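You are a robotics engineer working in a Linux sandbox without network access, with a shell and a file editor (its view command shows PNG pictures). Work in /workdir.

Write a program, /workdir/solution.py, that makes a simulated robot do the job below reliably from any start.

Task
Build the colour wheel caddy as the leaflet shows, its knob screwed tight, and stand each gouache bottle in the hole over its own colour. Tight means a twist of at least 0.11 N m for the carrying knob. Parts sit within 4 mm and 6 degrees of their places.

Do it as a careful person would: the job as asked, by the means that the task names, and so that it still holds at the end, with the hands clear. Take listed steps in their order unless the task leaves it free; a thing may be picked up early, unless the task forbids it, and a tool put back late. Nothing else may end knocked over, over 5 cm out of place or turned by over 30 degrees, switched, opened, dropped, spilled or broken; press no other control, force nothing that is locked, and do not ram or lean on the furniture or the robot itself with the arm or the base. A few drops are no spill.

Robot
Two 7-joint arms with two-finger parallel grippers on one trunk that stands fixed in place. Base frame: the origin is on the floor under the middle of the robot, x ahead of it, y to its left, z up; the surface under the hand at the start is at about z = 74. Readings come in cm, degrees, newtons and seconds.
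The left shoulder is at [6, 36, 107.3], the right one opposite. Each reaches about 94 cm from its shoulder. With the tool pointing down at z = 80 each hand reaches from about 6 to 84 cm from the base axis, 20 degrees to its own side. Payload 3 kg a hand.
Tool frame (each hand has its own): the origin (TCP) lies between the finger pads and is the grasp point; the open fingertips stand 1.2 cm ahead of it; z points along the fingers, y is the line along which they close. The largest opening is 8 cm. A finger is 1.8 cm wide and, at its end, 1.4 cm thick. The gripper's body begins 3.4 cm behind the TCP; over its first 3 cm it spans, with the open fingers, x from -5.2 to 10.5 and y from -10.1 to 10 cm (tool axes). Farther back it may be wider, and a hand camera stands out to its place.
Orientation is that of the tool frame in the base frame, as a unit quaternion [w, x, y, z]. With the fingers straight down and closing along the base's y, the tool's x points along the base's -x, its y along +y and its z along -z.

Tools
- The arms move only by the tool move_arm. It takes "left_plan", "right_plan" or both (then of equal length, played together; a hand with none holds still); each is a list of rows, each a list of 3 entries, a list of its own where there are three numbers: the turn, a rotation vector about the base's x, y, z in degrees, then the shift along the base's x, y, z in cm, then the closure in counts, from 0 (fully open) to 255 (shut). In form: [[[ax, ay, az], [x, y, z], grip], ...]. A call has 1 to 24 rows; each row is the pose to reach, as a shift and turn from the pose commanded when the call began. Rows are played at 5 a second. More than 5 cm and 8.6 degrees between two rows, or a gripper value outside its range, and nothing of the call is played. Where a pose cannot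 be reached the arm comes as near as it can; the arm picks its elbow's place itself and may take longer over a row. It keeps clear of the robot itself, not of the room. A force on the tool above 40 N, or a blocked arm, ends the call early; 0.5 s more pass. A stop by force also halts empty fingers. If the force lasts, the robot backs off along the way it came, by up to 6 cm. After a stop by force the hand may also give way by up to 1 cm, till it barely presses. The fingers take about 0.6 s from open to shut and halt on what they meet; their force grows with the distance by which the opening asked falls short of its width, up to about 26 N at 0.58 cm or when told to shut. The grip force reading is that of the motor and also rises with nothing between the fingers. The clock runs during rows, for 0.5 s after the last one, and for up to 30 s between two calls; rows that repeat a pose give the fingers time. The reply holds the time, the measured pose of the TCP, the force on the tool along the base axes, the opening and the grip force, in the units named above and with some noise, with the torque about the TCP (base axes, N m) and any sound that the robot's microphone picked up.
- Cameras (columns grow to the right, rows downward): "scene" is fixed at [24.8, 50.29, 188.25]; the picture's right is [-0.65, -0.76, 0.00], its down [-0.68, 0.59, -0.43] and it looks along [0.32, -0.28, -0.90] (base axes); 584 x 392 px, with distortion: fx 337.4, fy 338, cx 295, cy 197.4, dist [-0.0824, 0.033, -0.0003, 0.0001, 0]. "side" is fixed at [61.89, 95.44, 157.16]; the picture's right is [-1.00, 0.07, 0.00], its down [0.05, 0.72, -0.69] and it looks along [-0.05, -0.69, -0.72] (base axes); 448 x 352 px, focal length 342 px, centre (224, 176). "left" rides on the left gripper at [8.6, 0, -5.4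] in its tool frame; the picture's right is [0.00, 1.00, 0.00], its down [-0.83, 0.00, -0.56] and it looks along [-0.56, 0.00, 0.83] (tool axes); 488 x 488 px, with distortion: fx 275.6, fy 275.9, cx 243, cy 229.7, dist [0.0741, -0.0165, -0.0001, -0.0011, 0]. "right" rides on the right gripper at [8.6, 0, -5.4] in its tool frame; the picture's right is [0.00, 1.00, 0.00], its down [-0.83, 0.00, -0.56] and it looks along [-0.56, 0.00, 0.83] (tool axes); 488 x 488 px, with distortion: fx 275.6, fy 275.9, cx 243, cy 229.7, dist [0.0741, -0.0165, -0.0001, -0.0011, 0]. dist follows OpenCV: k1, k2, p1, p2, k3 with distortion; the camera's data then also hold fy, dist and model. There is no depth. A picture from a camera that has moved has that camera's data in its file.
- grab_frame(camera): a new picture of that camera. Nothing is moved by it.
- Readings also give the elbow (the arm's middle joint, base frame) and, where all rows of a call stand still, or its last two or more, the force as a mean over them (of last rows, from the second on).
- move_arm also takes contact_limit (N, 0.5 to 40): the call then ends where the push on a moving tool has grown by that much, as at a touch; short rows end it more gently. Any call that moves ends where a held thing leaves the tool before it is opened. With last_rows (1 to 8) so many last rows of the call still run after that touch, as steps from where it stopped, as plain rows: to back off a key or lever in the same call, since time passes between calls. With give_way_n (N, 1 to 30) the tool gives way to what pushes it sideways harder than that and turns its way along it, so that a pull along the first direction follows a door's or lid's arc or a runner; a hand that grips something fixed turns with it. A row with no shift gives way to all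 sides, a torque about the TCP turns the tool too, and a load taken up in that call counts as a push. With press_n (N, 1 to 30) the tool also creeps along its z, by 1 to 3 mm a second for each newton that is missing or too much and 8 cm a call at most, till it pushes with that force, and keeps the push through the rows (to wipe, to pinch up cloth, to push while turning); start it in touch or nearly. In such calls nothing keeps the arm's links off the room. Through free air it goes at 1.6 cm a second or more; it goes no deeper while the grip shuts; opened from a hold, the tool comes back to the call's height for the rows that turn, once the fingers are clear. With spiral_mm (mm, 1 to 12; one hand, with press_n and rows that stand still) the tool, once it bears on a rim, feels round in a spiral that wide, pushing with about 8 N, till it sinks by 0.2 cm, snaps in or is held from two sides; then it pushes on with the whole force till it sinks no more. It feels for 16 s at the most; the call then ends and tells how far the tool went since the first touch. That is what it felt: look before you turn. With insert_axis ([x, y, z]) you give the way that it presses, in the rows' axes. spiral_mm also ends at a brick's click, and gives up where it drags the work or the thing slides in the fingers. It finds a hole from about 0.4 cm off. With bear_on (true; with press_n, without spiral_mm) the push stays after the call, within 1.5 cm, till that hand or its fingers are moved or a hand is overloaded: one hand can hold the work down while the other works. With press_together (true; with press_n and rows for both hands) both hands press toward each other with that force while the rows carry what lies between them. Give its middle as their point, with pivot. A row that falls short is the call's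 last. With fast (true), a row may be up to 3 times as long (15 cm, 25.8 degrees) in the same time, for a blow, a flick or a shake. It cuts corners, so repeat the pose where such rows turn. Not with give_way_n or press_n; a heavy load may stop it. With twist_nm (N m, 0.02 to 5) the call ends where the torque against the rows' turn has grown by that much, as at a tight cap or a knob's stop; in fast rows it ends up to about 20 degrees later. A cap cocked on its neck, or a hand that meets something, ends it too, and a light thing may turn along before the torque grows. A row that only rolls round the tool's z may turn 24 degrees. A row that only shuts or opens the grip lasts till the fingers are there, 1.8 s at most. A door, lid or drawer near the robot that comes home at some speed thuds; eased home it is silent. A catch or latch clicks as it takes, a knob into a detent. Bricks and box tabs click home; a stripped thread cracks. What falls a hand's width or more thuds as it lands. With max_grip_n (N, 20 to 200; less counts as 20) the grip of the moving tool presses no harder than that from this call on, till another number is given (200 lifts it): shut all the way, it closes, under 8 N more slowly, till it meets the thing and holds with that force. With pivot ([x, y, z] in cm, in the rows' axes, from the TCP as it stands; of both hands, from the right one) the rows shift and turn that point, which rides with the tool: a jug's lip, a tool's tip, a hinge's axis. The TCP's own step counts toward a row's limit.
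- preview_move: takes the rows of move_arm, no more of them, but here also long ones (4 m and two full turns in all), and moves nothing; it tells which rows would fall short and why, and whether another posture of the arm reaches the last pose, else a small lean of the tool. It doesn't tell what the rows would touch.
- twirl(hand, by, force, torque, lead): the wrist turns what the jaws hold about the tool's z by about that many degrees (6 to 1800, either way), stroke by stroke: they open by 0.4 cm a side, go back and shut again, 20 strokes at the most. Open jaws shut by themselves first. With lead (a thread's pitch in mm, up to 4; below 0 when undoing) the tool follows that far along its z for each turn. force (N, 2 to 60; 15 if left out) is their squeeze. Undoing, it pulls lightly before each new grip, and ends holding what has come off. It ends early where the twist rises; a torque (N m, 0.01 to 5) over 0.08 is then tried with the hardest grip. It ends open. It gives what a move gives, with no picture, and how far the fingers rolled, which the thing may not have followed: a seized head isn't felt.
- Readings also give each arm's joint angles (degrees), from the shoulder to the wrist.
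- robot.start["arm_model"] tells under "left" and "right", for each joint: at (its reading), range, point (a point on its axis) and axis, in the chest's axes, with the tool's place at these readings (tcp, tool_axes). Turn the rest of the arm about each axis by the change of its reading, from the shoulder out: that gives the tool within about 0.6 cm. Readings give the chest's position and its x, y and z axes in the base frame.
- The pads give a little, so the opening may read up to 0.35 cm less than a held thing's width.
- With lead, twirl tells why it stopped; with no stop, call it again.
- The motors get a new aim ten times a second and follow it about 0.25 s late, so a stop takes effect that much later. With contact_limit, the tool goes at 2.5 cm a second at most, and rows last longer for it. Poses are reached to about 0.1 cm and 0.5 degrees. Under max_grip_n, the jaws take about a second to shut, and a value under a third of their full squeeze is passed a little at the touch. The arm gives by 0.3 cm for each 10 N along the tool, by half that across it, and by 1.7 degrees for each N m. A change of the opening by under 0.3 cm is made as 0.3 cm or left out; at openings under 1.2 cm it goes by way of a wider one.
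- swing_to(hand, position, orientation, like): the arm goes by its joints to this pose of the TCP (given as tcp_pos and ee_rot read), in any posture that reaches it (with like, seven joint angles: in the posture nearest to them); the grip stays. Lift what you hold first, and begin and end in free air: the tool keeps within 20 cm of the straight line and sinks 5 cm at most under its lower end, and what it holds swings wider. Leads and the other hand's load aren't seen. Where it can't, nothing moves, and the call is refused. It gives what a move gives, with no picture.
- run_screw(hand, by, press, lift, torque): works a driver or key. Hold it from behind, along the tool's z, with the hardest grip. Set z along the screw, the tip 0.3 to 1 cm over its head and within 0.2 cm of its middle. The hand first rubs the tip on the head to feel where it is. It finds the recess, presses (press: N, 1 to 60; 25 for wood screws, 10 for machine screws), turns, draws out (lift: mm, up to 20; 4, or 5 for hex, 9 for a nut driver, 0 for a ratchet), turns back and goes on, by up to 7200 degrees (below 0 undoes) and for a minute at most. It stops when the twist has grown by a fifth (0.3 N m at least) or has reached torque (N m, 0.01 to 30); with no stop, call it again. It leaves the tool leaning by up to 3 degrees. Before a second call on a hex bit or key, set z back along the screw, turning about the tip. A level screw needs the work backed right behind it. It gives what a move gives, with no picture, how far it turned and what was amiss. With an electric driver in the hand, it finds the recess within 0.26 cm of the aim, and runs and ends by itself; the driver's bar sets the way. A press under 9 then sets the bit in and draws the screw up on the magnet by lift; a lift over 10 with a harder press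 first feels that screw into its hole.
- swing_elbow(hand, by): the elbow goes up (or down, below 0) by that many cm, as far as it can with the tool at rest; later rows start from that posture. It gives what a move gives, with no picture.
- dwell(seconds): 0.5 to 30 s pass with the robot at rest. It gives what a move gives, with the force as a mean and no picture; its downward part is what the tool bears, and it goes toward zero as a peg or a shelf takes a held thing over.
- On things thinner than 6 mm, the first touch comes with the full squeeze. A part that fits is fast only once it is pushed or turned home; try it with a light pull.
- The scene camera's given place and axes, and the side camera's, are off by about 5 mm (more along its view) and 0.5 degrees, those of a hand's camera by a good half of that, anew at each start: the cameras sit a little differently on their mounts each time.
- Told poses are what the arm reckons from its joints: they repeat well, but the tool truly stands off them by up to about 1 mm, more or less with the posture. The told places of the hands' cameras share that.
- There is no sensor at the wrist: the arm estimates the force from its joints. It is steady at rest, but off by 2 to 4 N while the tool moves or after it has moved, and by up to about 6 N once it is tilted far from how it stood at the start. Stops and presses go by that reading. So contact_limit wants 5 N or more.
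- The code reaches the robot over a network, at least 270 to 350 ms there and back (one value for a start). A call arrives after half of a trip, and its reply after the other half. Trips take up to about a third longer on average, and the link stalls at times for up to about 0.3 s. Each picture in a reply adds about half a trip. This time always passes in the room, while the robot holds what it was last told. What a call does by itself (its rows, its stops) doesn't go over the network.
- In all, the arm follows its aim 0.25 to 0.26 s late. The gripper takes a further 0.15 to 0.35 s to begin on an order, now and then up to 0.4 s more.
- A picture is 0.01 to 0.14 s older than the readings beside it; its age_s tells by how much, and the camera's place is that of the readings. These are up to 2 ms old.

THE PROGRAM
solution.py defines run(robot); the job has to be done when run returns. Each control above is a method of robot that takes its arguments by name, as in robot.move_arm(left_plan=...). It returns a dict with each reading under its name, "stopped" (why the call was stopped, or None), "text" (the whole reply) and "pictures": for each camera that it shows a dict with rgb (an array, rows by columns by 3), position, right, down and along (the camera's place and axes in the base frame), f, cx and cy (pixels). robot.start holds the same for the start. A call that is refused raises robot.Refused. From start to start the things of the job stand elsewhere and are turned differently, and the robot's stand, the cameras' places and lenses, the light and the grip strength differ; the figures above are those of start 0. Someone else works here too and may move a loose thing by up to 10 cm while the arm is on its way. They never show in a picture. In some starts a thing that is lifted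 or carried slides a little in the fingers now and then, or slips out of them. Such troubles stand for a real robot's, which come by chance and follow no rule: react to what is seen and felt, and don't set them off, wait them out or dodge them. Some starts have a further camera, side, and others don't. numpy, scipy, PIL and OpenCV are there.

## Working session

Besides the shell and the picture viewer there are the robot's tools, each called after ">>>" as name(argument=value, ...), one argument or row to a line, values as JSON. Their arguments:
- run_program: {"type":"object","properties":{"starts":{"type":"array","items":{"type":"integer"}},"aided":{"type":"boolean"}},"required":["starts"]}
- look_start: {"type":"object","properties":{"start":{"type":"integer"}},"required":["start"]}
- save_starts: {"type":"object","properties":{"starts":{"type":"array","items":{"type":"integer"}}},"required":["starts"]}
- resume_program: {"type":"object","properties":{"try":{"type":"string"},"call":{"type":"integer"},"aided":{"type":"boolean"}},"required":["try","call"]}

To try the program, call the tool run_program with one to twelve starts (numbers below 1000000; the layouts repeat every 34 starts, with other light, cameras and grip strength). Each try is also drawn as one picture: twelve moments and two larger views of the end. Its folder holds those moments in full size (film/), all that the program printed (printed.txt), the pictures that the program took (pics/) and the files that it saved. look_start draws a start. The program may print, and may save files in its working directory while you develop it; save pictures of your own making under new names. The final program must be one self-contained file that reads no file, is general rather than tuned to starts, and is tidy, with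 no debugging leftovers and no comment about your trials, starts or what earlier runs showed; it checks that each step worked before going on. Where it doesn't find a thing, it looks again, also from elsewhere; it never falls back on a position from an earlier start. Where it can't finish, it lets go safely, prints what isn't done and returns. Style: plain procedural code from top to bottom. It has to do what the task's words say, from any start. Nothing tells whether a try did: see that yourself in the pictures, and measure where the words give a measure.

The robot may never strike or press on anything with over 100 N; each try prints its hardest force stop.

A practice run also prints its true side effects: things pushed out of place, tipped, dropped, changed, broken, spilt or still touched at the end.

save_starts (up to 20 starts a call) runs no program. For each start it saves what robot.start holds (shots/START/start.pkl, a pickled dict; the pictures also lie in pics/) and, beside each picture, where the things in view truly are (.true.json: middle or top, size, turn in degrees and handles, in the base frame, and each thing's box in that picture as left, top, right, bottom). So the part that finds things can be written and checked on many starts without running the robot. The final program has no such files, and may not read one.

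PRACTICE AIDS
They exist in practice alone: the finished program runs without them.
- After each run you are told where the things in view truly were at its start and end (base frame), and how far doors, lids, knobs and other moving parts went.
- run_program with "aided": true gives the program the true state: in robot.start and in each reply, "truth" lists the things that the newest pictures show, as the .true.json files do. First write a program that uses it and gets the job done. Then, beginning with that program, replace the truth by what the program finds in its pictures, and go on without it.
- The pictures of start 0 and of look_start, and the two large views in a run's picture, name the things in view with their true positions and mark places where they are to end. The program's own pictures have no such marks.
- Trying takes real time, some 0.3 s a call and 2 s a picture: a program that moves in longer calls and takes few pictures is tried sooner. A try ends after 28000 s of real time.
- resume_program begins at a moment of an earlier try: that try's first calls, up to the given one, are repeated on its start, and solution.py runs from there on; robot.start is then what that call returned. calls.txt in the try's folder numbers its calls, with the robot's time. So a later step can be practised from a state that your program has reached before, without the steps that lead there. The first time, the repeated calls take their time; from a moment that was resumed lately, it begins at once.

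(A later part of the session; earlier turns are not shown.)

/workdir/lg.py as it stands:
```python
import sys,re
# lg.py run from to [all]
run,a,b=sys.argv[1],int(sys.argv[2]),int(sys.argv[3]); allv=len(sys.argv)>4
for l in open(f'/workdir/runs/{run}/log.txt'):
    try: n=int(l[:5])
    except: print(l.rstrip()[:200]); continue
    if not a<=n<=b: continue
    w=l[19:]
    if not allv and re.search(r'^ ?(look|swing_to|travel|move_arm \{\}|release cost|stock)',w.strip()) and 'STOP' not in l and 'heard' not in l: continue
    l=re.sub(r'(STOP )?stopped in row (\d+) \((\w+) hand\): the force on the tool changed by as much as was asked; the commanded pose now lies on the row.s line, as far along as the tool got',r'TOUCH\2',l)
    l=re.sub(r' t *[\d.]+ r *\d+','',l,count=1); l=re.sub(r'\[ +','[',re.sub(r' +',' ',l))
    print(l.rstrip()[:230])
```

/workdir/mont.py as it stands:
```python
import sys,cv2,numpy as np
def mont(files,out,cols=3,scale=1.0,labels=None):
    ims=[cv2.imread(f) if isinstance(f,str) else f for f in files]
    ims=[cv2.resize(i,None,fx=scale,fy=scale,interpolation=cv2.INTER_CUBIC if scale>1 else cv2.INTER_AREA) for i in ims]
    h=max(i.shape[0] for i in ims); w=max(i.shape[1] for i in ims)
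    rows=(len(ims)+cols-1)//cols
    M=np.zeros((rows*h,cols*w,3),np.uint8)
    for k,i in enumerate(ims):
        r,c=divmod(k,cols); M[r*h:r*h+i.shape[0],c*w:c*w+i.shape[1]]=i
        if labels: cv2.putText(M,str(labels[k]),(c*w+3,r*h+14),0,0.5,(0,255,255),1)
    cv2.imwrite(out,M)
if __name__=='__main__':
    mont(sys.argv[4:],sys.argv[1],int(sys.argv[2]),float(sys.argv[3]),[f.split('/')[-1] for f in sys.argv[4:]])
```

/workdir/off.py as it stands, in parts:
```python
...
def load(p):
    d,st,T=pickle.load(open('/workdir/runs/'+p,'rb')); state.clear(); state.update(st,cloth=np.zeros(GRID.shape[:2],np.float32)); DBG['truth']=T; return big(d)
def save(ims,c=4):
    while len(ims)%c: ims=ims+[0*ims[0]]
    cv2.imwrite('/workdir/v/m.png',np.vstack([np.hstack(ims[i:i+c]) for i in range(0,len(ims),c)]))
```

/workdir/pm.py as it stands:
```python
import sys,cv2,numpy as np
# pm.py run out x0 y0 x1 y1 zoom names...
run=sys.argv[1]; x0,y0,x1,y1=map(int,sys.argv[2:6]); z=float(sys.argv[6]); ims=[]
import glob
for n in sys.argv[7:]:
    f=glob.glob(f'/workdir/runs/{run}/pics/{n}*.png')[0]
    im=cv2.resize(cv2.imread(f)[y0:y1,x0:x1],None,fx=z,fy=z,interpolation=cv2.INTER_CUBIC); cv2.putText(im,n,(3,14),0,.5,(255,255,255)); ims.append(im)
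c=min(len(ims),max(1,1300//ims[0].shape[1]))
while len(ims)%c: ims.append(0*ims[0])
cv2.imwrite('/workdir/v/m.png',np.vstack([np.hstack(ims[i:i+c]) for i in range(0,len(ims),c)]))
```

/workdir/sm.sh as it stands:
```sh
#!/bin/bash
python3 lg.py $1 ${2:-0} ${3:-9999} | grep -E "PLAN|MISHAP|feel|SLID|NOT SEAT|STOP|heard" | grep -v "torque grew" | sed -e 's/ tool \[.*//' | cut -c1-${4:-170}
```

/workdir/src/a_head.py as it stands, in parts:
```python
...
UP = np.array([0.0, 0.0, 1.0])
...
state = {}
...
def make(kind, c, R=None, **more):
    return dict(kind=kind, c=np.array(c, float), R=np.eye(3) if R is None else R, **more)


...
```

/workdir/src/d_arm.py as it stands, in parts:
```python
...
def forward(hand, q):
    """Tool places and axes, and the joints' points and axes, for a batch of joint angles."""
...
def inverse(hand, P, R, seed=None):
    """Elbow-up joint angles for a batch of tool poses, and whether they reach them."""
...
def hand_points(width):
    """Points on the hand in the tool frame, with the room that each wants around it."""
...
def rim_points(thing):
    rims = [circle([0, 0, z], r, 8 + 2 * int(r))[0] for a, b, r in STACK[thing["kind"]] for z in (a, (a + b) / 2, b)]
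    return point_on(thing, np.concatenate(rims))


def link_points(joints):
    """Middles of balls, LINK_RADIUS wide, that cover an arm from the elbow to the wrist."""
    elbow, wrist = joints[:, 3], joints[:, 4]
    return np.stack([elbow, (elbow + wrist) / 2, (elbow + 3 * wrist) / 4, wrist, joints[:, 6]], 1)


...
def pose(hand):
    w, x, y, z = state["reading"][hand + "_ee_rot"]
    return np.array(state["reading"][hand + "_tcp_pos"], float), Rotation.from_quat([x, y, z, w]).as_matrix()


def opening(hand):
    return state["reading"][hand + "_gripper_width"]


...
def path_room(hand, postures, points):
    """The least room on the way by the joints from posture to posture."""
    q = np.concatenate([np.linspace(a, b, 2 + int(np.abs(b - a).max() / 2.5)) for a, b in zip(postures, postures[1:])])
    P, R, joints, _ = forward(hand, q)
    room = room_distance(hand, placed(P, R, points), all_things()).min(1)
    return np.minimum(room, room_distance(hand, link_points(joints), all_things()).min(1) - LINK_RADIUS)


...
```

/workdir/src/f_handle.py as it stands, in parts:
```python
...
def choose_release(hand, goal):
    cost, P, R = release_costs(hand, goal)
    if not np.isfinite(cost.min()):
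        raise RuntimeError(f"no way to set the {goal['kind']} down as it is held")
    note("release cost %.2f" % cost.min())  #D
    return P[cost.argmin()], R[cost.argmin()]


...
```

```bash
cd /workdir && python3 lg.py 022_start0 203 460 | grep -vE "base \[|seated|follow (bottle|knob|plate)" | cut -c1-250 | head -60; echo; python3 lg.py 022_start28 258 290 all | cut -c1-200
```

```text
 208 CHECKPOINT ['pillar 3']
 250 pillar scores [(([59., 22.]), 0, (0.37)), (([56., 20.]), 92, (0.31)), (([58., 25.]), 0, (0.3)), (([54., 24.]), 90, (0.27)), (([55., 29.]), 92, (0.26)), (([52., 22.]), 0, (0.25)), (([55., 26.]), 0, (0.24))]
 250 CHECKPOINT ['pillar 3']
 256 follow pillar None [58.43 22.22 79.89] moved [-0.17 -0.06 0.12] tilt 0.0 score 0.32 TRUE[spacer e[-0.57 -1.28 1.09] tilt 0.0/0]
 256 pillar scores [(([64., 8.]), 0, (0.26)), (([62., -8.]), 0, (0.24)), (([58., 43.]), 0, (0.24)), (([52., 38.]), 0, (0.22)), (([53., 33.]), 0, (0.22)), (([61., 9.]), 90, (0.13)), (([59., 7.]), 0, (0.12))]
 256 CHECKPOINT ['pillar 3']
 294 pillar scores [(([64., 20.]), 0, (0.45)), (([59., 18.]), 0, (0.36)), (([57., 23.]), 0, (0.35)), (([55., 22.]), 0, (0.32)), (([53., 18.]), 88, (0.32)), (([57., 19.]), 86, (0.32)), (([53., 24.]), 91, (0.29))]
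 294 CHECKPOINT ['pillar 3']
 301 follow pillar None [63.48 20.01 80.04] moved [-0.11 0.07 0.18] tilt 0.0 score 0.23 TRUE[spacer e[-1.62 -0.39 1.24] tilt 0.0/0]
 301 pillar scores [(([79., -7.]), 0, (0.35)), (([45., 26.]), 89, (0.29)), (([75., -3.]), 0, (0.26)), (([53., 39.]), 0, (0.25)), (([52., 34.]), 0, (0.24)), (([48., 29.]), 90, (0.21)), (([60., 7.]), 0, (0.15))]
 301 CHECKPOINT ['pillar 3']
 342 pillar scores [(([57., 22.]), 0, (0.35)), (([59., 20.]), 0, (0.32)), (([57., 21.]), 89, (0.32)), (([57., 24.]), 90, (0.32)), (([59., 25.]), 0, (0.32)), (([53., 24.]), 88, (0.28)), (([54., 22.]), 0, (0.27))]
 342 pillar scores [(([50., 20.]), 90, (0.31)), (([83., -19.]), 87, (0.28)), (([54., -21.]), 90, (0.28)), (([50., 15.]), 90, (0.27)), (([46., 40.]), 0, (0.26)), (([50., 41.]), 0, (0.26)), (([45., 47.]), 0, (0.25))]
 342 CHECKPOINT ['pillar 3']
 384 pillar scores [(([54., 20.]), 91, (0.31)), (([58., 25.]), 0, (0.3)), (([57., 20.]), 90, (0.29)), (([56., 23.]), 94, (0.29)), (([55., 29.]), 92, (0.29)), (([56., 28.]), 0, (0.25)), (([53., 20.]), 0, (0.24))]
 384 pillar scores [(([49., 46.]), 0, (0.41)), (([112., 27.]), 0, (0.33)), (([111., 14.]), 0, (0.33)), (([111., 9.]), 0, (0.32)), (([48., 55.]), 91, (0.29)), (([112., 17.]), 0, (0.29)), (([53., -20.]), 90, (0.26))]
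 384 CHECKPOINT ['pillar 3']
 391 follow pillar None [49.25 46.31 77.57] moved [-0. 0.04 -0.15] tilt 0.0 score 0.34 TRUE[spacer e[8.15 2.01 0.77] tilt 0.0/1]
 391 pillar scores [(([44., 28.]), 91, (0.4)), (([50., 41.]), 0, (0.35)), (([63., 35.]), 0, (0.24)), (([56., 55.]), 0, (0.21)), (([49., 36.]), 0, (0.21)), (([49., 49.]), 0, (0.21)), (([47., 39.]), 91, (0.2))]
 391 CHECKPOINT ['pillar 3']
 397 follow pillar None [44.07 26.74 74.79] moved [0.13 -1.21 0.04] tilt 90.7 score 0.69 TRUE[spacer e[-0.03 0.04 -0.01] tilt 90.7/90]
 397 PLAN pillar None [44.07 26.74 74.79] tilt 91 left ((2.8, -90, 0.68, 2.0), (0)) cost 11.2 None [39.2 0. 74.79] 90.0
 400 follow pillar None [44.13 26.69 74.66] moved [0.07 -0.05 -0.12] tilt 89.4 score 0.85 TRUE[spacer e[0.03 -0.01 -0.14] tilt 89.4/90]
 402 follow pillar None [44.07 26.7 74.78] moved [-0.06 0.01 0.12] tilt 90.2 score 0.79 TRUE[spacer e[-0.03 -0. -0.02] tilt 90.2/90]
 403 move_arm {'contact_limit': 9} l [44.16, 26.65, 75.41] F [0.8, -1.4, 0.9] w 3.48
 404 at grip [-0.02 0. 0.03] 0.76 TRUE[spacer e[-0.04 0. 0.01] tilt 90.3/90] tcp err [0.08 -0.05 -0.05]
 409 hold pillar 0.05 [-0.04 -0. 0.03] turn [0. -0.07 -0. ] score 0.69/0.72 w 0.00 TRUE[spacer e[-0.08 -0.01 -0.01] tilt 90.4/90]
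 413 hold pillar 0.05 [-0.04 -0. 0.03] turn [0. -0.14 -0.04] score 0.68/0.72 w 0.00 TRUE[spacer e[-0.11 0.02 0.07] tilt 90.0/90]
 415 hold pillar 0.02 [-0.01 -0. 0.01] turn [-0. 0.02 0.04] score 0.64/0.72 w 0.00 TRUE[spacer e[-0.07 0.02 0.01] tilt 89.7/91]
 417 move_arm {'contact_limit': 6} l [42.13, -0.02, 75.39] F [-0.7, -0.7, 1.2] w 1.41 TOUCH9
 418 move_arm {'contact_limit': 6} l [42.13, -0.02, 75.38] F [-0.8, -0.6, 1.4] w 1.41 TOUCH4
 418 touch down [0.02 -0.01 -0.09]
 422 follow pillar None [42.13 0. 74.7 ] moved [0.11 0.02 -0. ] tilt 89.5 score 0.81 TRUE[spacer e[0.03 0. -0.1 ] tilt 89.5/90]
 422 CHECKPOINT ['pillar 3']
 422 PLAN pillar None [42.13 0. 74.7 ] tilt 89 left ((2.8, -90, 0.68, 2.0), (0)) cost 15.5 None [46.8 -4. 74.79] 90.0
 427 follow pillar None [42.03 -0.02 74.67] moved [-0.1 -0.02 -0.03] tilt 89.3 score 0.68 TRUE[spacer e[-0.07 -0.02 -0.13] tilt 89.3/90]
 429 follow pillar None [42.07 -0.03 74.76] moved [0.05 -0.01 0.1 ] tilt 89.8 score 0.72 TRUE[spacer e[-0.03 -0.03 -0.04] tilt 89.8/90]
 430 move_arm {'contact_limit': 9} l [42.04, -0.01, 75.48] F [0.4, -0.5, 1.2] w 3.51
 431 at grip [-0.01 0. -0.02] 0.71 TRUE[spacer e[-0.03 -0.03 -0.05] tilt 89.8/90] tcp err [-0.04 0.02 0.04]
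 436 hold pillar 0.01 [-0.01 -0. 0. ] turn [0. 0.02 0.03] score 0.71/0.52 w 0.00 TRUE[spacer e[-0.08 0.03 -0.03] tilt 89.8/90]
 440 hold pillar 0.01 [-0.01 -0. 0. ] turn [0. 0.03 0.02] score 0.70/0.52 w 0.00 TRUE[spacer e[-0.04 0.02 0.02] tilt 89.8/90]
 442 hold pillar 0.01 [-0.01 -0. 0. ] turn [-0. 0.04 -0.03] score 0.61/0.52 w 0.00 TRUE[spacer e[-0. 0.05 -0.04] tilt 89.8/90]
 444 move_arm {'contact_limit': 6} l [43.87, -4.01, 75.53] F [0.5, 0.2, 1.0] w 1.39 TOUCH8
 445 move_arm {'contact_limit': 6} l [43.89, -4.02, 75.53] F [1.4, -0.4, 0.4] w 1.39 TOUCH4
 445 touch down [-0.03 -0.03 -0.07]
 449 follow pillar None [43.91 -4.02 74.71] moved [-0.05 0.01 -0.02] tilt 89.5 score 0.80 TRUE[spacer e[-0.09 -0.02 -0.09] tilt 89.5/90]
 449 CHECKPOINT ['pillar 3']

 258 look left
 258 plate [0.05 -0.05 0.04] 0.12 score 0.82 438
 258 base [0.04 0. 0.03] -0.07 score 0.79 108 TRUE[colour e[0.11 0.05 0.02] tilt 0.0/0]
 258 seated? plate [0.01 -0.05 0.01] tilt 0.3 score 0.84 428 TRUE[guide e[0.11 -0.01 0. ] tilt 0.3/0]
 258 CHECKPOINT ['plate']
 258 travel left [34. 38. 110.] level 13.5 detour 0 room 2.5 q [-4. -52. -0. 158. -0. 74. -4.]
 259 swing_to {'hand': 'left'}
 259 travel right [51.73 -30.21 90.37] level 13.5 detour 0 room 2.5 q [7. 2. -0. 145. -0. 33. 67.]
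 260 swing_to {'hand': 'right'} r [51.71, -30.2, 90.3] F [-1.8, 0.2, -0.2] w 7.99
 261 look right
 261 travel right [51.73 -27.83 90.37] level 13.5 detour 0 room 2.5 q [10. 2. -0. 144. -0. 34. -50.]
 262 swing_to {'hand': 'right'} r [51.71, -27.77, 90.43] F [0.5, 0.5, -0.7] w 7.99
 263 look right
 263 travel right [49.66 -29.02 90.37] level 13.5 detour 0 room 2.5 q [9. -1. -0. 148. -0. 33. -171.]
 264 swing_to {'hand': 'right'} r [49.6, -28.97, 90.42] F [0.6, -0.1, -0.6] w 7.99
 265 look right
 265 follow knob None [50.48 -29.08 75.95] moved [-0.56 -0.06 0.03] tilt 80.1 score 0.67 TRUE[carrying e[0.08 0.02 -0.05] tilt 80.1/80]
 265 PLAN knob None [50.48 -29.08 75.95] tilt 80 left ((5.1, 68, 0.45, 2.0), (180)) cost 6.4 None [44. 0. 73.77] 0.0
 265 travel right [34. -38. 110.] level 13.5 detour 0 room 2.5 q [-4. -52. -0. 158. -0. 74. -4.]
 266 swing_to {'hand': 'right'}
 267 move_arm {}
 267 travel left [50.08 -27.41 86.32] level 27 detour 1 room 2.0 q [54. 47. 0. 79. 7. 43. -27.]
 268 swing_to {'hand': 'left'} l [39.46, 7.39, 92.46] F [1.6, -0.9, -2.1] w 7.99
 269 swing_to {'hand': 'left'} l [50.09, -27.45, 88.46] F [1.1, -2.3, -1.6] w 7.99
 270 move_arm {} l [50.09, -27.38, 86.28] F [-0.6, -0.3, -1.5] w 7.99
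 271 look left
 271 follow knob None [50.54 -29.12 75.94] moved [0.06 -0.03 -0.01] tilt 78.9 score 0.71 TRUE[carrying e[0.14 -0.02 -0.06] tilt 78.9/80]
 272 move_arm {} l [50.13, -27.47, 80.45] F [0.6, -0.5, -1.0] w 5.41
 273 look left
 273 follow knob None [50.54 -29.08 75.99] moved [-0. 0.03 0.05] tilt 80.0 score 0.56 TRUE[carrying e[0.14 0.02 -0.01] tilt 80.0/80]
 274 move_arm {'contact_limit': 9} l [50.12, -27.37, 76.77] F [1.3, -2.3, 0.9] w 5.41
 275 look left
 275 at grip [-0. 0.01 0.05] 0.43 TRUE[carrying e[0.14 0.02 0.04] tilt 79.1/80] tcp err [-0.01 0.04 0.02]
 276 move_arm {} l [50.12, -27.36, 76.72] F [1.63, -1.82, 1.21] w 3.43
 277 look left
 278 move_arm {} l [50.1, -27.36, 78.73] F [1.4, -1.7, -1.6] w 3.43
 279 move_arm {} l [50.1, -27.39, 82.78] F [0.8, -1.4, 0.4] w 3.43
 280 look left
 280 hold knob 0.04 [0.01 0.01 0.03] turn [0.01 -0.03 0.03] score 0.30/0.25 w 0.00 TRUE[carrying e[0.01 0.01 0.09] tilt 79.1/80]
 280 release cost 0.55
 280 MISHAP no clear way for the left hand at call 280
 280 CHECKPOINT ['plate']
 280 release cost 0.55
 280 MISHAP no clear way for the left hand at call 280
 280 CHECKPOINT ['plate']
 280 release cost 0.55
 280 MISHAP no clear way for the left hand at call 280
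 280 CHECKPOINT ['plate']
 280 release cost 0.55
 280 MISHAP no clear way for the left hand at call 280
 280 CHECKPOINT ['plate']
 280 release cost 0.55
 280 MISHAP no clear way for the left hand at call 280
 281 move_arm {'contact_limit': 6} l [50.11, -27.39, 76.7] F [1.0, -0.1, 0.5] w 3.43 TOUCH17
 282 move_arm {} l [50.11, -27.39, 76.7] F [0.58, 0.02, 0.27] w 4.45
 283 move_arm {} l [50.1, -27.41, 79.17] F [-0.7, -1.3, -1.2] w 4.45
 284 move_arm {} l [50.11, -27.38, 83.64] F [2.7, -1.2, -1.5] w 4.45
 284 travel left [34. 38. 110.] level 27 detour 1 room 1.5 q [-4. -52. -0. 158. -0. 74. -4.]
 285 move_arm {} l [50.1, -27.39, 88.53] F [1.7, -2.0, -2.3] w 4.45
 286 swing_to {'hand': 'left'} l [39.55, 7.49, 92.55] F [-0.7, -2.7, 0.0] w 4.45
 287 swing_to {'hand': 'left'}
```

```bash
cd /workdir && ./sm.sh 022_start16 0 9999 200; echo; ./sm.sh 022_start19 230 9999 200
```

```text
 78 PLAN pillar None [62.63 42.42 75.8 ] tilt 0 left ((4.5, 0, 0, 1.8), (315)) cost 4.4 None [46. 0. 73.14] 0.0
 104 PLAN pillar None [46. -0.1 75.75] tilt 0 right ((4.5, -20, 0, 1.8), (60)) cost 2.9 pillar 1 [79.55 -4.72 75.05] 0.0
 129 feel [0. 0. 0.] at [0.02 0.03 -0.1 ]
 135 PLAN pillar None [56.59 28.02 75.7 ] tilt 0 left ((4.5, -30, 0, 1.8), (315)) cost 2.8 pillar 2 [79.11 -0.24 75.05] 0.0
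 161 feel [0. 0. 0.] at [-0.01 0.02 -0.05]
 167 PLAN pillar None [57.15 13.33 76.34] tilt 0 left ((4.5, -20, 0, 1.8), (330)) cost 1.2 pillar 3 [74.7 -0.66 75.07] 0.0
 191 feel [0. 0. 0.] at [-0.01 0.01 -0.07]
 197 PLAN pillar None [64.33 21.67 76.29] tilt 0 left ((4.5, 30, 0, 1.8), (345)) cost 1.5 pillar 4 [75.15 -5.11 75.05] 0.0
 221 feel [0. 0. 0.] at [0.03 0.05 -0.01]
 234 PLAN plate None [77.61 27.74 74.34] tilt 0 left ((1.4642857142857142, -15, 0, 1.6), (270)) cost 1.8 plate [77.14 -2.65 80.12] 0.0
 257 feel [0. 0. 0.] at [-0.03 0.02 -0.08]
 271 PLAN knob None [57.37 -27.15 75.2 ] tilt 80 right ((2.4, -75, 0.45, 2.0), (0)) cost 11.5 None [43. 0. 74.15] 81.0
 296 PLAN knob None [46.16 0.03 74.61] tilt 80 right ((5.1, 68, 0.45, 2.0), (180)) cost 6.2 None [42. 0. 73.14] 0.0
 323 MISHAP the knob did not stay as it was set down at call 323
 339 PLAN knob None [42.04 0.06 76.21] tilt 0 right ((5.2, 0, 0, 1.8), (90)) cost 0.3 knob [77.14 -2.7 81.58] 0.0
 360 feel [0. 0. 0.] at [-0.04 0.01 0.49]
 373 move_arm {'press_n': 10, 'twist_nm': 0.3} r [77.03, -2.7, 86.58] F [-3.1, -2.8, 0.8] w 3.31 STOP stopped in row 5 (right hand): the force on the tool passed its limit at 50 N (the readings are fr
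 443 MISHAP the knob is not tight yet at call 443
 537 MISHAP the rows must be a list of 1 to 24 entries at call 537
 635 PLAN bottle green [85.09 -29.83 78.45] tilt 0 right ((9.0, -10, 0, 1.8), (30)) cost 4.6 None [46. 0. 73.14] 0.0
 660 PLAN bottle green [46.03 0.07 77.83] tilt 0 left ((9.0, -30, 0, 1.8), (135)) cost 2.8 green [82.27 2.39 75.02] 0.0
 686 feel [0. 0. 0.] at [-0.05 0.05 -0.1 ]
 692 PLAN bottle yellow [80.17 -39.77 77.89] tilt 0 right ((9.0, 0, 0, 1.8), (45)) cost 4.4 None [46. 0. 73.14] 0.0
 705 hold bottle SLID 0.21 [-0.06 -0. -0.04] turn [-0.06 -1.63 0. ] score 0.66/0.63 w 0.00 TRUE[yellow e[0.08 -0.01 0.01] tilt 0.0/0]
 718 PLAN bottle yellow [46.08 -0.07 77.79] tilt 0 right ((9.0, 0, 0, 1.8), (90)) cost 8.0 None [42. 0. 73.14] 0.0
 743 PLAN bottle yellow [41.99 0.13 77.81] tilt 0 right ((9.0, 0, 0, 1.8), (90)) cost 12.0 None [38. -6. 73.14] 0.0
 768 PLAN bottle yellow [38.01 -5.93 77.75] tilt 0 right ((9.0, 0, 0, 1.8), (90)) cost 16.0 None [46. 0. 73.14] 0.0
 793 PLAN bottle yellow [46.04 0.12 77.77] tilt 0 right ((9.0, 0, 0, 1.8), (90)) cost 20.0 None [42. 0. 73.14] 0.0
 818 PLAN bottle yellow [42.07 0.05 77.78] tilt 0 right ((9.0, 0, 0, 1.8), (90)) cost 24.0 None [38. -6. 73.14] 0.0
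 830 hold bottle SLID 0.22 [-0.02 -0.01 -0.08] turn [0.15 -1.87 -0. ] score 0.69/0.65 w 0.00 TRUE[yellow e[0.04 -0.09 0. ] tilt 0.0/0]
 843 PLAN bottle yellow [38.03 -6.08 77.79] tilt 0 right ((9.0, 0, 0, 1.8), (90)) cost 28.0 None [46. 0. 73.14] 0.0
 868 PLAN bottle yellow [45.97 0.04 77.83] tilt 0 right ((9.0, 0, 0, 1.8), (90)) cost 32.0 None [42. 0. 73.14] 0.0
 893 PLAN bottle yellow [41.92 0.07 77.76] tilt 0 right ((9.0, 0, 0, 1.8), (90)) cost 36.0 None [38. -6. 73.14] 0.0

 233 feel [0. 0. 0.] at [-0.02 0.03 1.13]
 237 feel [0.04 -0.04 0. ] at [0.09 -0.01 -0.04]
 250 PLAN knob None [43.98 -7.53 74.81] tilt 79 right ((5.1, 68, 0.15, 2.0), (180)) cost 6.2 None [42. -10. 73.14] 0.0
 276 PLAN knob None [41.97 -9.98 76.42] tilt 0 left ((5.2, 0, 0, 1.8), (270)) cost 0.4 knob [65.77 22.48 82.18] 0.0
 299 feel [0. 0. 0.] at [0.04 -0.01 0.72]
 373 PLAN bottle orange [80.67 15.11 78.87] tilt 0 left ((9.0, 20, 0, 1.8), (165)) cost 1.4 orange [61.29 17.51 75.09] 0.0
 398 feel [0. 0. 0.] at [0.03 -0.03 -0.02]
 421 PLAN bottle red [92.46 -19.6 74.71] tilt 91 right ((1.3, 120, 0.5, 2.0), (180)) cost 10.1 None [48.99 -0. 74.71] 90.0
 447 PLAN bottle red [44.04 0.04 74.6 ] tilt 88 right ((5.9, 75, 0.5, 2.0), (180)) cost 5.9 None [44. -14. 73.14] 0.0
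 474 PLAN bottle red [44.02 -13.99 78.2 ] tilt 0 right ((9.0, 20, 0, 1.8), (30)) cost 1.6 red [59.18 21.86 75.1 ] 0.0
 491 hold bottle SLID 0.19 [-0.13 -0.01 0.13] turn [0.02 -0.09 0.01] score 0.66/0.65 w 0.00 TRUE[red e[0.02 0.03 -0.1 ] tilt 0.2/0]
 500 feel [0. 0. 0.] at [-0.01 0.03 -0.29]
 506 PLAN bottle yellow [91.64 -10.96 74.94] tilt 92 right ((1.3, 120, 0.5, 0.9), (195)) cost 15.6 None [48.99 -0. 74.71] 90.0
 514 MISHAP the fingers met something by the bottle (TOUCH4) at call 514
 540 PLAN bottle green [79.74 -31.8 75.22] tilt 82 right ((5.9, 75, 0.5, 0.9), (180)) cost 11.1 None [44. -10. 73.14] 0.0
 545 MISHAP the bottle is not where it was at call 545
 562 PLAN bottle green [79.66 -31.83 75.24] tilt 83 right ((5.9, 75, 0.5, 0.9), (180)) cost 11.6 None [44. -10. 73.14] 0.0
 568 MISHAP the bottle is not where it was at call 568
 585 PLAN bottle green [79.62 -31.86 75.35] tilt 82 right ((5.9, 75, 0.5, 0.9), (180)) cost 11.4 None [44. -10. 73.14] 0.0
 592 MISHAP the bottle is not where it was at call 592
 609 PLAN bottle green [79.6 -31.85 75.34] tilt 81 right ((5.9, 75, 0.5, 0.9), (180)) cost 11.4 None [44. -10. 73.14] 0.0
 615 MISHAP the bottle is not where it was at call 615
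```

```bash
cd /workdir && python3 lg.py 022_start16 318 324 | cut -c1-200;  python3 lg.py 022_start16 358 392 | cut -c1-220; grep stroke runs/022_start16/log.txt | cut -c1-5,19-150; grep -A1 -E "^ *(361|373) " runs/022_start16/calls.txt | cut -c1-300; echo; python3 lg.py 022_start19 506 515 | cut -c1-200;  python3 lg.py 022_start19 540 545 | cut -c1-200; ls runs/022_start19/pics | tail -50 | tr '\n' ' '
```

```text
 318 move_arm {'contact_limit': 6} r [42.36, 0.28, 78.11] F [-3.0, 0.2, 0.0] w 3.22 TOUCH7
 319 move_arm {'contact_limit': 6} r [42.4, 0.26, 78.12] F [-2.3, 1.2, -0.4] w 3.22 TOUCH4
 319 touch down [0.07 -0.07 0.2 ]
 323 follow knob None [42.05 -0. 76.37] moved [-0.03 0.04 -0.01] tilt 0.0 score 0.35 TRUE[carrying e[0.05 -0.1 0.17] tilt 0.0/0]
 323 MISHAP the knob did not stay as it was set down at call 323
 323 CHECKPOINT ['plate']
 359 move_arm {'contact_limit': 6} r [77.07, -2.73, 87.02] F [-0.8, -0.2, 1.0] w 3.31 TOUCH14
 360 move_arm {'contact_limit': 6} r [77.07, -2.73, 87.02] F [0.0, -0.5, 0.8] w 3.31 TOUCH5
 360 feel [0. 0. 0.] at [-0.04 0.01 0.49] tool [-0.01 0.04] [0.0, -0.5, 0.8]
 361 move_arm {'press_n': 10, 'twist_nm': 0.3} r [77.06, -2.63, 86.97] F [-4.5, 1.5, 10.9] w 3.31
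 361 stroke 135.0 False kno[77.1, -2.7, 87.2]/1/44.0 bas[77.1, -2.7, 78.2]/0/-175.0
 367 plate [-0.01 -0.01 0.03] 0.31 score 0.90 406
 367 base [-0.03 0. 0.02] -0.07 score 0.90 133 TRUE[colour e[-0.01 -0.11 0.06] tilt 0.0/0]
 367 seated? knob [-0.01 0.06 0.72] tilt 0.6 score 0.63 102 TRUE[carrying e[-0.02 -0.04 0.18] tilt 0.6/0]
 367 CHECKPOINT ['knob']
 369 plate [0.01 -0.01 0.01] 0.38 score 0.91 206
 369 base [-0.01 0. 0.01] 0.04 score 0.91 67 TRUE[colour e[-0.01 -0.1 0.07] tilt 0.0/0]
 373 move_arm {'press_n': 10, 'twist_nm': 0.3} r [77.03, -2.7, 86.58] F [-3.1, -2.8, 0.8] w 3.31 STOP stopped in row 5 (right hand): the force on the tool passed its limit at 50 N (the readings are from after the stop); 
 374 move_arm {'press_n': 14, 'twist_nm': 0.3} r [77.11, -2.65, 86.59] F [-3.3, -1.6, 11.4] w 3.31 {'right hand out of reach, approached as far as the arm can': 'row 6 (row 6: joint 7 at its end (1 is at the shoulder); s
 374 stroke 40.68611521981538 False kno[77.1, -2.6, 85.2]/0/-91.0 bas[77.1, -2.6, 78.2]/0/-175.0
 376 plate [0.07 0.02 -0.03] -1.14 score 0.89 178
 376 base [0.04 0.03 -0.03] -1.49 score 0.89 63 TRUE[colour e[0.03 -0.07 0.04] tilt 0.0/0]
 380 move_arm {'press_n': 10, 'twist_nm': 0.3} r [77.11, -2.65, 86.59] F [-0.8, -0.8, -0.5] w 3.31 {'right hand out of reach, approached as far as the arm can': 'row 1 (row 1: joint 7 at its end (1 is at the shoulder); s
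 380 stroke 270 False kno[77.1, -2.6, 85.2]/0/-142.0 bas[77.1, -2.6, 78.2]/0/-176.0
 382 plate [0.03 -0.01 0. ] 0.35 score 0.90 177
 382 base [0. -0. -0.] 0.03 score 0.90 66 TRUE[colour e[0.03 -0.07 0.04] tilt 0.0/0]
 386 move_arm {'press_n': 10, 'twist_nm': 0.3} r [77.09, -2.63, 86.66] F [-0.7, 0.7, 0.6] w 3.31 {'right hand out of reach, approached as far as the arm can': 'row 1 (row 1: joint 7 at its end (1 is at the shoulder); sho
 386 stroke 270 False kno[77.1, -2.6, 85.2]/0/-142.0 bas[77.1, -2.6, 78.2]/0/-176.0
 388 plate [0.03 -0.04 0.02] 0.25 score 0.91 173
 388 base [0. -0.03 0.02] -0.07 score 0.92 66 TRUE[colour e[0.03 -0.1 0.06] tilt 0.0/0]
 392 move_arm {'press_n': 10, 'twist_nm': 0.3} r [77.22, -2.92, 86.66] F [-3.1, 0.3, -0.7] w 3.31 {'right hand out of reach, approached as far as the arm can': 'row 1 (row 1: joint 7 at its end (1 is at the shoulder); sh
 392 stroke 270 False kno[77.1, -2.6, 85.2]/0/-141.0 bas[77.1, -2.6, 78.2]/0/-176.0
 361  stroke 135.0 False kno[77.1, -2.7, 87.2]/1/44.0 bas[77.1, -2.7, 78.2]/0/-175.0
 374  stroke 40.68611521981538 False kno[77.1, -2.6, 85.2]/0/-91.0 bas[77.1, -2.6, 78.2]/0/-175.0
 380  stroke 270 False kno[77.1, -2.6, 85.2]/0/-142.0 bas[77.1, -2.6, 78.2]/0/-176.0
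 386  stroke 270 False kno[77.1, -2.6, 85.2]/0/-142.0 bas[77.1, -2.6, 78.2]/0/-176.0
 392  stroke 270 False kno[77.1, -2.6, 85.2]/0/-141.0 bas[77.1, -2.6, 78.2]/0/-176.0
 398  stroke 270 False kno[77.2, -2.7, 85.2]/0/-141.0 bas[77.2, -2.7, 78.2]/0/-175.0
 404  stroke 270 False kno[77.2, -2.7, 85.2]/0/-142.0 bas[77.2, -2.7, 78.2]/0/-175.0
 410  stroke 270 False kno[77.2, -2.7, 85.2]/0/-141.0 bas[77.2, -2.7, 78.2]/0/-176.0
 416  stroke 270 False kno[77.2, -2.7, 85.2]/0/-141.0 bas[77.2, -2.7, 78.2]/0/-176.0
 422  stroke 270 False kno[77.2, -2.7, 85.2]/0/-141.0 bas[77.2, -2.7, 78.2]/0/-176.0
 428  stroke 270 False kno[77.2, -2.7, 85.2]/0/-141.0 bas[77.2, -2.7, 78.2]/0/-176.0
 434  stroke 270 False kno[77.2, -2.6, 85.2]/0/-141.0 bas[77.2, -2.6, 78.2]/0/-176.0
 440  stroke 270 False kno[77.2, -2.7, 85.2]/0/-141.0 bas[77.2, -2.7, 78.2]/0/-176.0
 467  stroke 90.0 False kno[77.2, -2.7, 85.2]/0/-141.0 bas[77.2, -2.7, 78.2]/0/-176.0
 474  stroke 90.0 False kno[77.2, -2.7, 85.2]/0/129.0 bas[77.2, -2.7, 78.2]/0/-176.0
 481  stroke 90.0 False kno[77.2, -2.7, 85.1]/0/39.0 bas[77.2, -2.7, 78.2]/0/-176.0
 488  stroke 90.0 False kno[77.2, -2.6, 85.1]/0/-51.0 bas[77.2, -2.6, 78.2]/0/-176.0
 495  stroke 90.0 False kno[77.2, -2.6, 85.1]/0/-142.0 bas[77.2, -2.6, 78.2]/0/-176.0
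 502  stroke 90.0 False kno[77.2, -2.6, 85.0]/0/128.0 bas[77.2, -2.6, 78.2]/0/-176.0
 509  stroke 90.0 False kno[77.3, -2.6, 85.0]/0/39.0 bas[77.3, -2.6, 78.2]/0/-176.0
 516  stroke 90.0 False kno[77.3, -2.7, 85.0]/0/-51.0 bas[77.3, -2.7, 78.2]/0/-175.0
 523  stroke 90.0 False kno[77.4, -2.6, 85.0]/0/-141.0 bas[77.4, -2.6, 78.2]/0/-176.0
 531  stroke 31.075199305407324 False kno[77.5, -2.5, 84.9]/0/129.0 bas[77.5, -2.5, 78.2]/0/-176.0
 561  stroke 90.0 False kno[77.5, -2.6, 84.9]/0/73.0 bas[77.5, -2.6, 78.2]/0/-176.0
 568  stroke 90.0 False kno[77.5, -2.6, 84.9]/0/-16.0 bas[77.5, -2.6, 78.2]/0/-176.0
 575  stroke 90.0 False kno[77.5, -2.6, 84.8]/0/-106.0 bas[77.5, -2.6, 78.2]/0/-176.0
 582  stroke 90.0 False kno[77.5, -2.6, 84.8]/0/164.0 bas[77.5, -2.6, 78.2]/0/-176.0
 589  stroke 90.0 False kno[77.5, -2.5, 84.8]/0/73.0 bas[77.5, -2.5, 78.2]/0/-176.0
 596  stroke 90.0 False kno[77.6, -2.6, 84.8]/0/-17.0 bas[77.6, -2.6, 78.2]/0/-175.0
 603  stroke 90.0 False kno[77.7, -2.4, 84.7]/0/-106.0 bas[77.7, -2.4, 78.2]/0/-177.0
 610  stroke 90.0 False kno[77.7, -2.4, 84.7]/0/164.0 bas[77.7, -2.4, 78.2]/0/-176.0
 617  stroke 90.0 False kno[77.8, -2.3, 84.7]/0/73.0 bas[77.8, -2.3, 78.2]/0/-177.0
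 624  stroke 90.0 False kno[77.9, -2.2, 84.6]/0/-17.0 bas[77.9, -2.2, 78.2]/0/-178.0
 632  stroke 81.7496048918393 True kno[77.9, -2.2, 84.6]/0/-107.0 bas[77.9, -2.2, 78.2]/0/-178.0
361 592.2 s move_arm
362 594.4 s move_arm
--
373 610.1 s move_arm
374 612.1 s move_arm

 506 plate [0.03 0.04 -0.02] 0.10 score 0.90 352
 506 base [0. 0. -0.02] -0.03 score 0.93 74 TRUE[colour e[-0.05 -0.07 -0.11] tilt 0.0/0]
 506 seated? red [-0.02 -0.04 -0.12] tilt 0.5 score 0.84 147 TRUE[red e[-0.01 -0.03 -0.2 ] tilt 0.5/0]
 506 CHECKPOINT ['red']
 506 PLAN bottle yellow [91.64 -10.96 74.94] tilt 92 right ((1.3, 120, 0.5, 0.9), (195)) cost 15.6 None [48.99 -0. 74.71] 90.0
 510 follow bottle yellow [91.67 -10.91 74.72] moved [0.03 0.05 -0.22] tilt 89.4 score 0.75 TRUE[yellow e[-0.03 -0.01 -0.08] tilt 89.4/90]
 510 follow bottle purple [78.54 -6.97 78.85] moved [-0.08 0.06 0.06] tilt 0.0 score 0.59 TRUE[purple e[-0.06 0.03 0.05] tilt 0.0/0]
 512 follow bottle yellow [91.69 -10.91 74.7 ] moved [0.02 -0. -0.02] tilt 88.6 score 0.71 TRUE[yellow e[-0.01 -0.01 -0.1 ] tilt 88.6/90]
 513 move_arm {'contact_limit': 9} r [87.98, -11.16, 75.56] F [-3.3, -0.7, 0.9] w 4.06 TOUCH4
 514 MISHAP the fingers met something by the bottle (TOUCH4) at call 514
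 514 CHECKPOINT ['red']
 540 follow bottle green [79.74 -31.8 75.22] moved [0.03 0.07 -0.13] tilt 82.0 score 0.55 TRUE[green e[-0.06 0. -0.08] tilt 82.0/83]
 540 PLAN bottle green [79.74 -31.8 75.22] tilt 82 right ((5.9, 75, 0.5, 0.9), (180)) cost 11.1 None [44. -10. 73.14] 0.0
 543 follow bottle green [79.71 -31.83 75.28] moved [-0.02 -0.03 0.06] tilt 83.3 score 0.42 TRUE[green e[-0.09 -0.03 -0.02] tilt 83.3/83]
 545 follow bottle green [81.91 -30.83 74.38] moved [2.2 0.99 -0.91] tilt 83.7 score 0.19 TRUE[green e[2.21 0.97 -0.92] tilt 83.7/83]
 545 MISHAP the bottle is not where it was at call 545
 545 CHECKPOINT ['red']
606_right.json 606_right.png 608_right.json 608_right.png 611_left.json 611_left.png 613_left.json 613_left.png 615_left.json 615_left.png 620_right.json 620_right.png 622_right.json 622_right.png 626_right.json 626_right.png 628_right.json 628_right.png 630_right.json 630_right.png 632_right.json 632_right.png 635_left.json 635_left.png 637_left.json 637_left.png 639_left.json 639_left.png 645_right.json 645_right.png 647_right.json 647_right.png 651_right.json 651_right.png 653_right.json 653_right.png 655_right.json 655_right.png 657_right.json 657_right.png 660_left.json 660_left.png 662_left.json 662_left.png 664_left.json 664_left.png 669_right.json 669_right.png 671_right.json 671_right.png 
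```

```bash
cd /workdir && python3 - <<'E'
import pickle
st,n=pickle.load(open('runs/022_start16/c_0367.pkl','rb'))
for h in ('left','right'): print(h, st['arms'][h]['range'], st['arms'][h]['axis'][6], st['arms'][h]['tool_axes'])
E
grep -E "^ *(37[0-4]) " runs/022_start16/log.txt | cut -c1-600; python3 pm.py 022_start19 0 0 488 488 0.88 510_ 512_ 543_ 545_ 536_ 538_
```

```text
left [[-164.0, 164.0], [-99.0, 99.0], [-164.0, 164.0], [6.0, 174.0], [-164.0, 164.0], [-33.0, 179.0], [-209.0, 119.0]] [-0.0001, -0.0001, 1.0] [[-1.0, 0.0002, -0.0001], [0.0002, 1.0, 0.0001], [0.0001, 0.0001, -1.0]]
right [[-164.0, 164.0], [-99.0, 99.0], [-164.0, 164.0], [6.0, 174.0], [-164.0, 164.0], [-33.0, 179.0], [-209.0, 119.0]] [-0.0002, -0.0003, -1.0] [[-1.0, 0.0006, 0.0002], [0.0006, 1.0, -0.0003], [-0.0002, -0.0003, -1.0]]
 370 t 604.7 r 600 move_arm {} r [77.08, -2.73, 86.98] F [-1.3, -0.1, 0.6] w 4.6  
 371 t 605.8 r 601 move_arm {} r [77.11, -2.67, 86.65] F [-0.8, -0.1, 0.0] w 4.6  
 372 t 608.1 r 605 move_arm {} r [77.07, -2.68, 86.66] F [-1.48, -0.4, 0.16] w 3.31  
 373 t 610.1 r 610 move_arm {'press_n': 10, 'twist_nm': 0.3} r [77.03, -2.7, 86.58] F [-3.1, -2.8, 0.8] w 3.31 STOP stopped in row 5 (right hand): the force on the tool passed its limit at 50 N (the readings are from after the stop); the commanded pose is now the measured one {'right hand out of reach, approached as far as the arm can': 'row 5 (row 5: joint 7 at its end (1 is at the shoulder); short by 0.0 cm and 7.0 degrees)', 'stops so far': '1, the hardest at 50 N'}
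 374 t 612.1 r 615 move_arm {'press_n': 14, 'twist_nm': 0.3} r [77.11, -2.65, 86.59] F [-3.3, -1.6, 11.4] w 3.31  {'right hand out of reach, approached as far as the arm can': 'row 6 (row 6: joint 7 at its end (1 is at the shoulder); short by 0.0 cm and 2.0 degrees)', 'stops so far': '1, the hardest at 50 N'}
 374 t 612.1 r 615 stroke 40.68611521981538 False kno[77.1, -2.6, 85.2]/0/-91.0 bas[77.1, -2.6, 78.2]/0/-175.0Traceback (most recent call last):
  File "/workdir/pm.py", line 6, in <module>
    f=glob.glob(f'/workdir/runs/{run}/pics/{n}*.png')[0]
      ~~~~~~~~~~~~~~~~~~~~~~~~~~~~~~~~~~~~~~~~~~~~~~~^^^
IndexError: list index out of range
```

```bash
cd /workdir && ls runs/022_start19/pics | grep png | tr '\n' ' ' | tail -c 900; tail -3 runs/022_start19/calls.txt; grep -c look runs/022_start19/log.txt
```

```text
g 475_right.png 477_right.png 479_right.png 482_right.png 486_right.png 488_right.png 496_right.png 501_right.png 503_right.png 505_right.png 507_right.png 510_right.png 514_right.png 516_right.png 524_right.png 528_right.png 530_right.png 532_right.png 534_right.png 537_right.png 541_right.png 544_right.png 555_right.png 557_right.png 561_right.png 563_right.png 569_right.png 571_right.png 573_right.png 576_right.png 580_left.png 582_left.png 584_left.png 588_right.png 590_right.png 592_right.png 596_right.png 598_right.png 602_right.png 604_right.png 606_right.png 608_right.png 611_left.png 613_left.png 615_left.png 620_right.png 622_right.png 626_right.png 628_right.png 630_right.png 632_right.png 635_left.png 637_left.png 639_left.png 645_right.png 647_right.png 651_right.png 653_right.png 655_right.png 657_right.png 660_left.png 662_left.png 664_left.png 669_right.png 671_right.png 615 1087.6 s grab_frame
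616 1089.4 s move_arm
617 1093.2 s swing_to
196
```

```bash
cd /workdir && ls runs/022_start19/pics/*.png | wc -l; ls runs/022_start19/pics | head -12 | tr '\n' ' '; cat > pm.py <<'E'
import sys,cv2,numpy as np,glob,os
# pm.py run x0 y0 x1 y1 zoom calls...
run=sys.argv[1]; x0,y0,x1,y1=map(int,sys.argv[2:6]); z=float(sys.argv[6]); ims=[]
looks=[int(l[:5]) for l in open(f'/workdir/runs/{run}/log.txt') if ' look ' in l]
pics=sorted(glob.glob(f'/workdir/runs/{run}/pics/*.png'),key=lambda f:int(os.path.basename(f).split('_')[0]))[-len(looks):]
for n in sys.argv[7:]:
    k=int(np.argmin(np.abs(np.array(looks)-int(n))))
    im=cv2.resize(cv2.imread(pics[k])[y0:y1,x0:x1],None,fx=z,fy=z,interpolation=cv2.INTER_CUBIC); cv2.putText(im,str(looks[k]),(3,14),0,.5,(255,255,255)); ims.append(im)
c=min(len(ims),max(1,1300//ims[0].shape[1]))
while len(ims)%c: ims.append(0*ims[0])
cv2.imwrite('/workdir/v/m.png',np.vstack([np.hstack(ims[i:i+c]) for i in range(0,len(ims),c)]))
E
python3 pm.py 022_start19 0 0 488 488 0.88 510 512 543 545 536 538
```

```text
200
000_left.json 000_left.png 000_right.json 000_right.png 000_scene.json 000_scene.png 000_side.json 000_side.png 003_left.json 003_left.png 006_left.json 006_left.png 
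```

View /workdir/v/m.png

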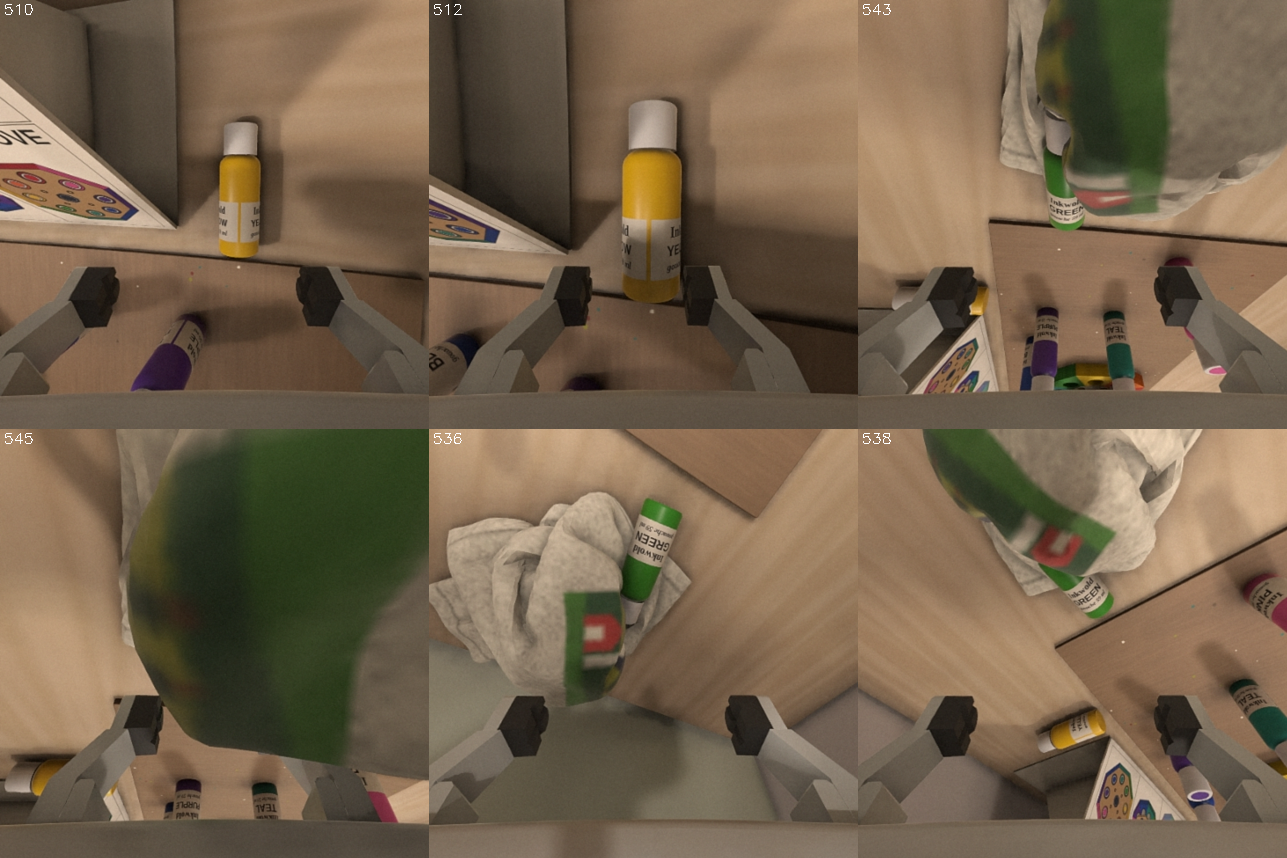

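```bash
cd /workdir && cat lay.py truth.py | head -50; cat >> off.py <<'E'
def ck(p):
    st,n=pickle.load(open('/workdir/runs/'+p,'rb')); state.clear(); state.update(st,cloth=np.float32(st['cloth']))
E
cat > t13.py <<'E'
from off import *
ck('022_start28/c_0280.pkl')
hand='left'; P,R=choose_release(hand,make('knob',[44,0,73.77])); P=P+5*UP
here,axes=pose(hand); print(here,P,R[:,2],R[:,0])
points=np.r_[hand_points(opening(hand))[0],rim_points(state['held'])]
hang = [-(points @ r[2]).min() for r in (axes, R)]
now=np.array([state["reading"][hand + "_joint angles"]])
for level in (13.5,17.5,22,27):
    places = [p + UP * max(0, state["desk"] + level + h - p[2]) for p, h in zip((here, P), hang)]
    q,reached=inverse(hand,np.array(places),np.array([axes,R])); q[:1],reached[:1]=inverse(hand,places[0][None],axes[None],now)
    print(level,q.round(),reached); print(path_room(hand,q,points).round(1))
    Pp,Rr,j,_=forward(hand,q); print(link_points(j)[0])
E
python3 t13.py
```

```text
from truth import *
SL=np.array([6,36.]);SR=np.array([6,-36.])
for s in range(34):
    T=truth(s); o=f'{s:2d} '
    g=lambda n:[t for t in T if n in t['name']]
    d=lambda t:(np.linalg.norm(t['centre'][:2]-SL),np.linalg.norm(t['centre'][:2]-SR))
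    for n in('base','plate','knob'):
        for t in g(n): o+='%s %.0f,%.0f L%.0f R%.0f | '%(n[0],*t['centre'][:2],*d(t))
    o+='pil '+' '.join('%.0f%s'%(d(t)[0],'~' if t.get('tilt',0)>30 else '') for t in g('pillar'))
    o+=' | bot '+' '.join('%.0f%s'%(d(t)[1],'~' if t.get('tilt',0)>30 else '') for t in g('bottle'))
    print(o)
import json,glob,pickle,numpy as np
def truth(s):
    T={}
    for f in sorted(glob.glob(f'/workdir/shots/{s}/pics/*.true.json')):
        for t in json.load(open(f))['things']:
            T[(t['name'],tuple(t['centre']))]=t
    return list(T.values())
def short(n): return n.replace(' gouache bottle','').replace('colour wheel ','').replace('spacer ','').replace('carrying ','').replace('guide ','')
[ 50.1  -27.39  82.78] [44.04 -0.41 83.83] [-0.08  0.91 -0.4 ] [-0.04  0.39  0.92]
13.5 [[ 54.  46.   0.  79.   7.  44. -26.]
 [ 56.  44.  -0.  83. -29. 114. -25.]] [ True  True]
[ 1.6  2.1  2.5  2.5  2.5  2.5  2.3  1.9  1.6  1.3  1.   0.7  0.4  0.2 -0.1 -0.3 -0.5 -0.6 -0.8 -0.4 -0.5 -0.6 -0.4  0.2  0.8  1.4  1.5  1.4  1.4  1.6]
[[ 22.48  12.92 123.49]
 [ 33.    -1.81 115.87]
 [ 38.26  -9.17 112.06]
 [ 43.51 -16.54 108.25]
 [ 49.63 -25.32  99.45]]
17.5 [[ 54.  42.   0.  79.   6.  48. -26.]
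 [ 56.  41.  -0.  83. -30. 117. -27.]] [ True  True]
[-1.5 -1.5 -1.3 -0.8 -0.2  0.3  0.8  1.3  1.4  1.1  0.8  0.5  0.2 -0.1 -0.3 -0.5 -0.6 -0.8 -0.9 -1.  -1.1 -1.1 -1.1 -0.8 -0.8 -0.8 -0.7 -0.6 -0.2]
[[ 21.96  13.7  125.04]
 [ 32.77  -1.39 118.64]
 [ 38.17  -8.94 115.44]
 [ 43.58 -16.49 112.24]
 [ 49.63 -25.32 103.45]]
22 [[ 54.  40.   0.  77.   6.  52. -25.]
 [ 56.  37.  -0.  81. -31. 121. -29.]] [ True  True]
[-2.  -1.9 -1.8 -1.7 -1.4 -1.3 -1.2 -1.  -0.8 -0.6 -0.3  0.   0.1 -0.2 -0.4 -0.6 -0.7 -0.9 -1.  -1.1 -1.1 -1.1 -1.1 -1.1 -1.  -0.9 -0.8 -0.6 -0.5]
[[ 21.44  14.49 126.41]
 [ 32.54  -0.97 121.57]
 [ 38.09  -8.7  119.15]
 [ 43.64 -16.43 116.73]
 [ 49.63 -25.32 107.95]]
27 [[ 54.  37.   0.  73.   6.  58. -24.]
 [ 57.  35.  -0.  79. -32. 126. -32.]] [ True  True]
[-3.5 -3.2 -3.  -2.8 -2.5 -2.2 -1.8 -1.3 -0.8 -0.5 -0.2  0.2 -0.1 -0.3 -0.5 -0.7 -0.9 -1.  -1.1 -1.2 -1.2 -1.2 -1.2 -1.1 -1.  -0.9 -0.8 -0.6 -0.5]
[[ 21.01  15.15 127.47]
 [ 32.36  -0.61 124.59]
 [ 38.04  -8.49 123.16]
 [ 43.72 -16.38 121.72]
 [ 49.63 -25.32 112.95]]
```

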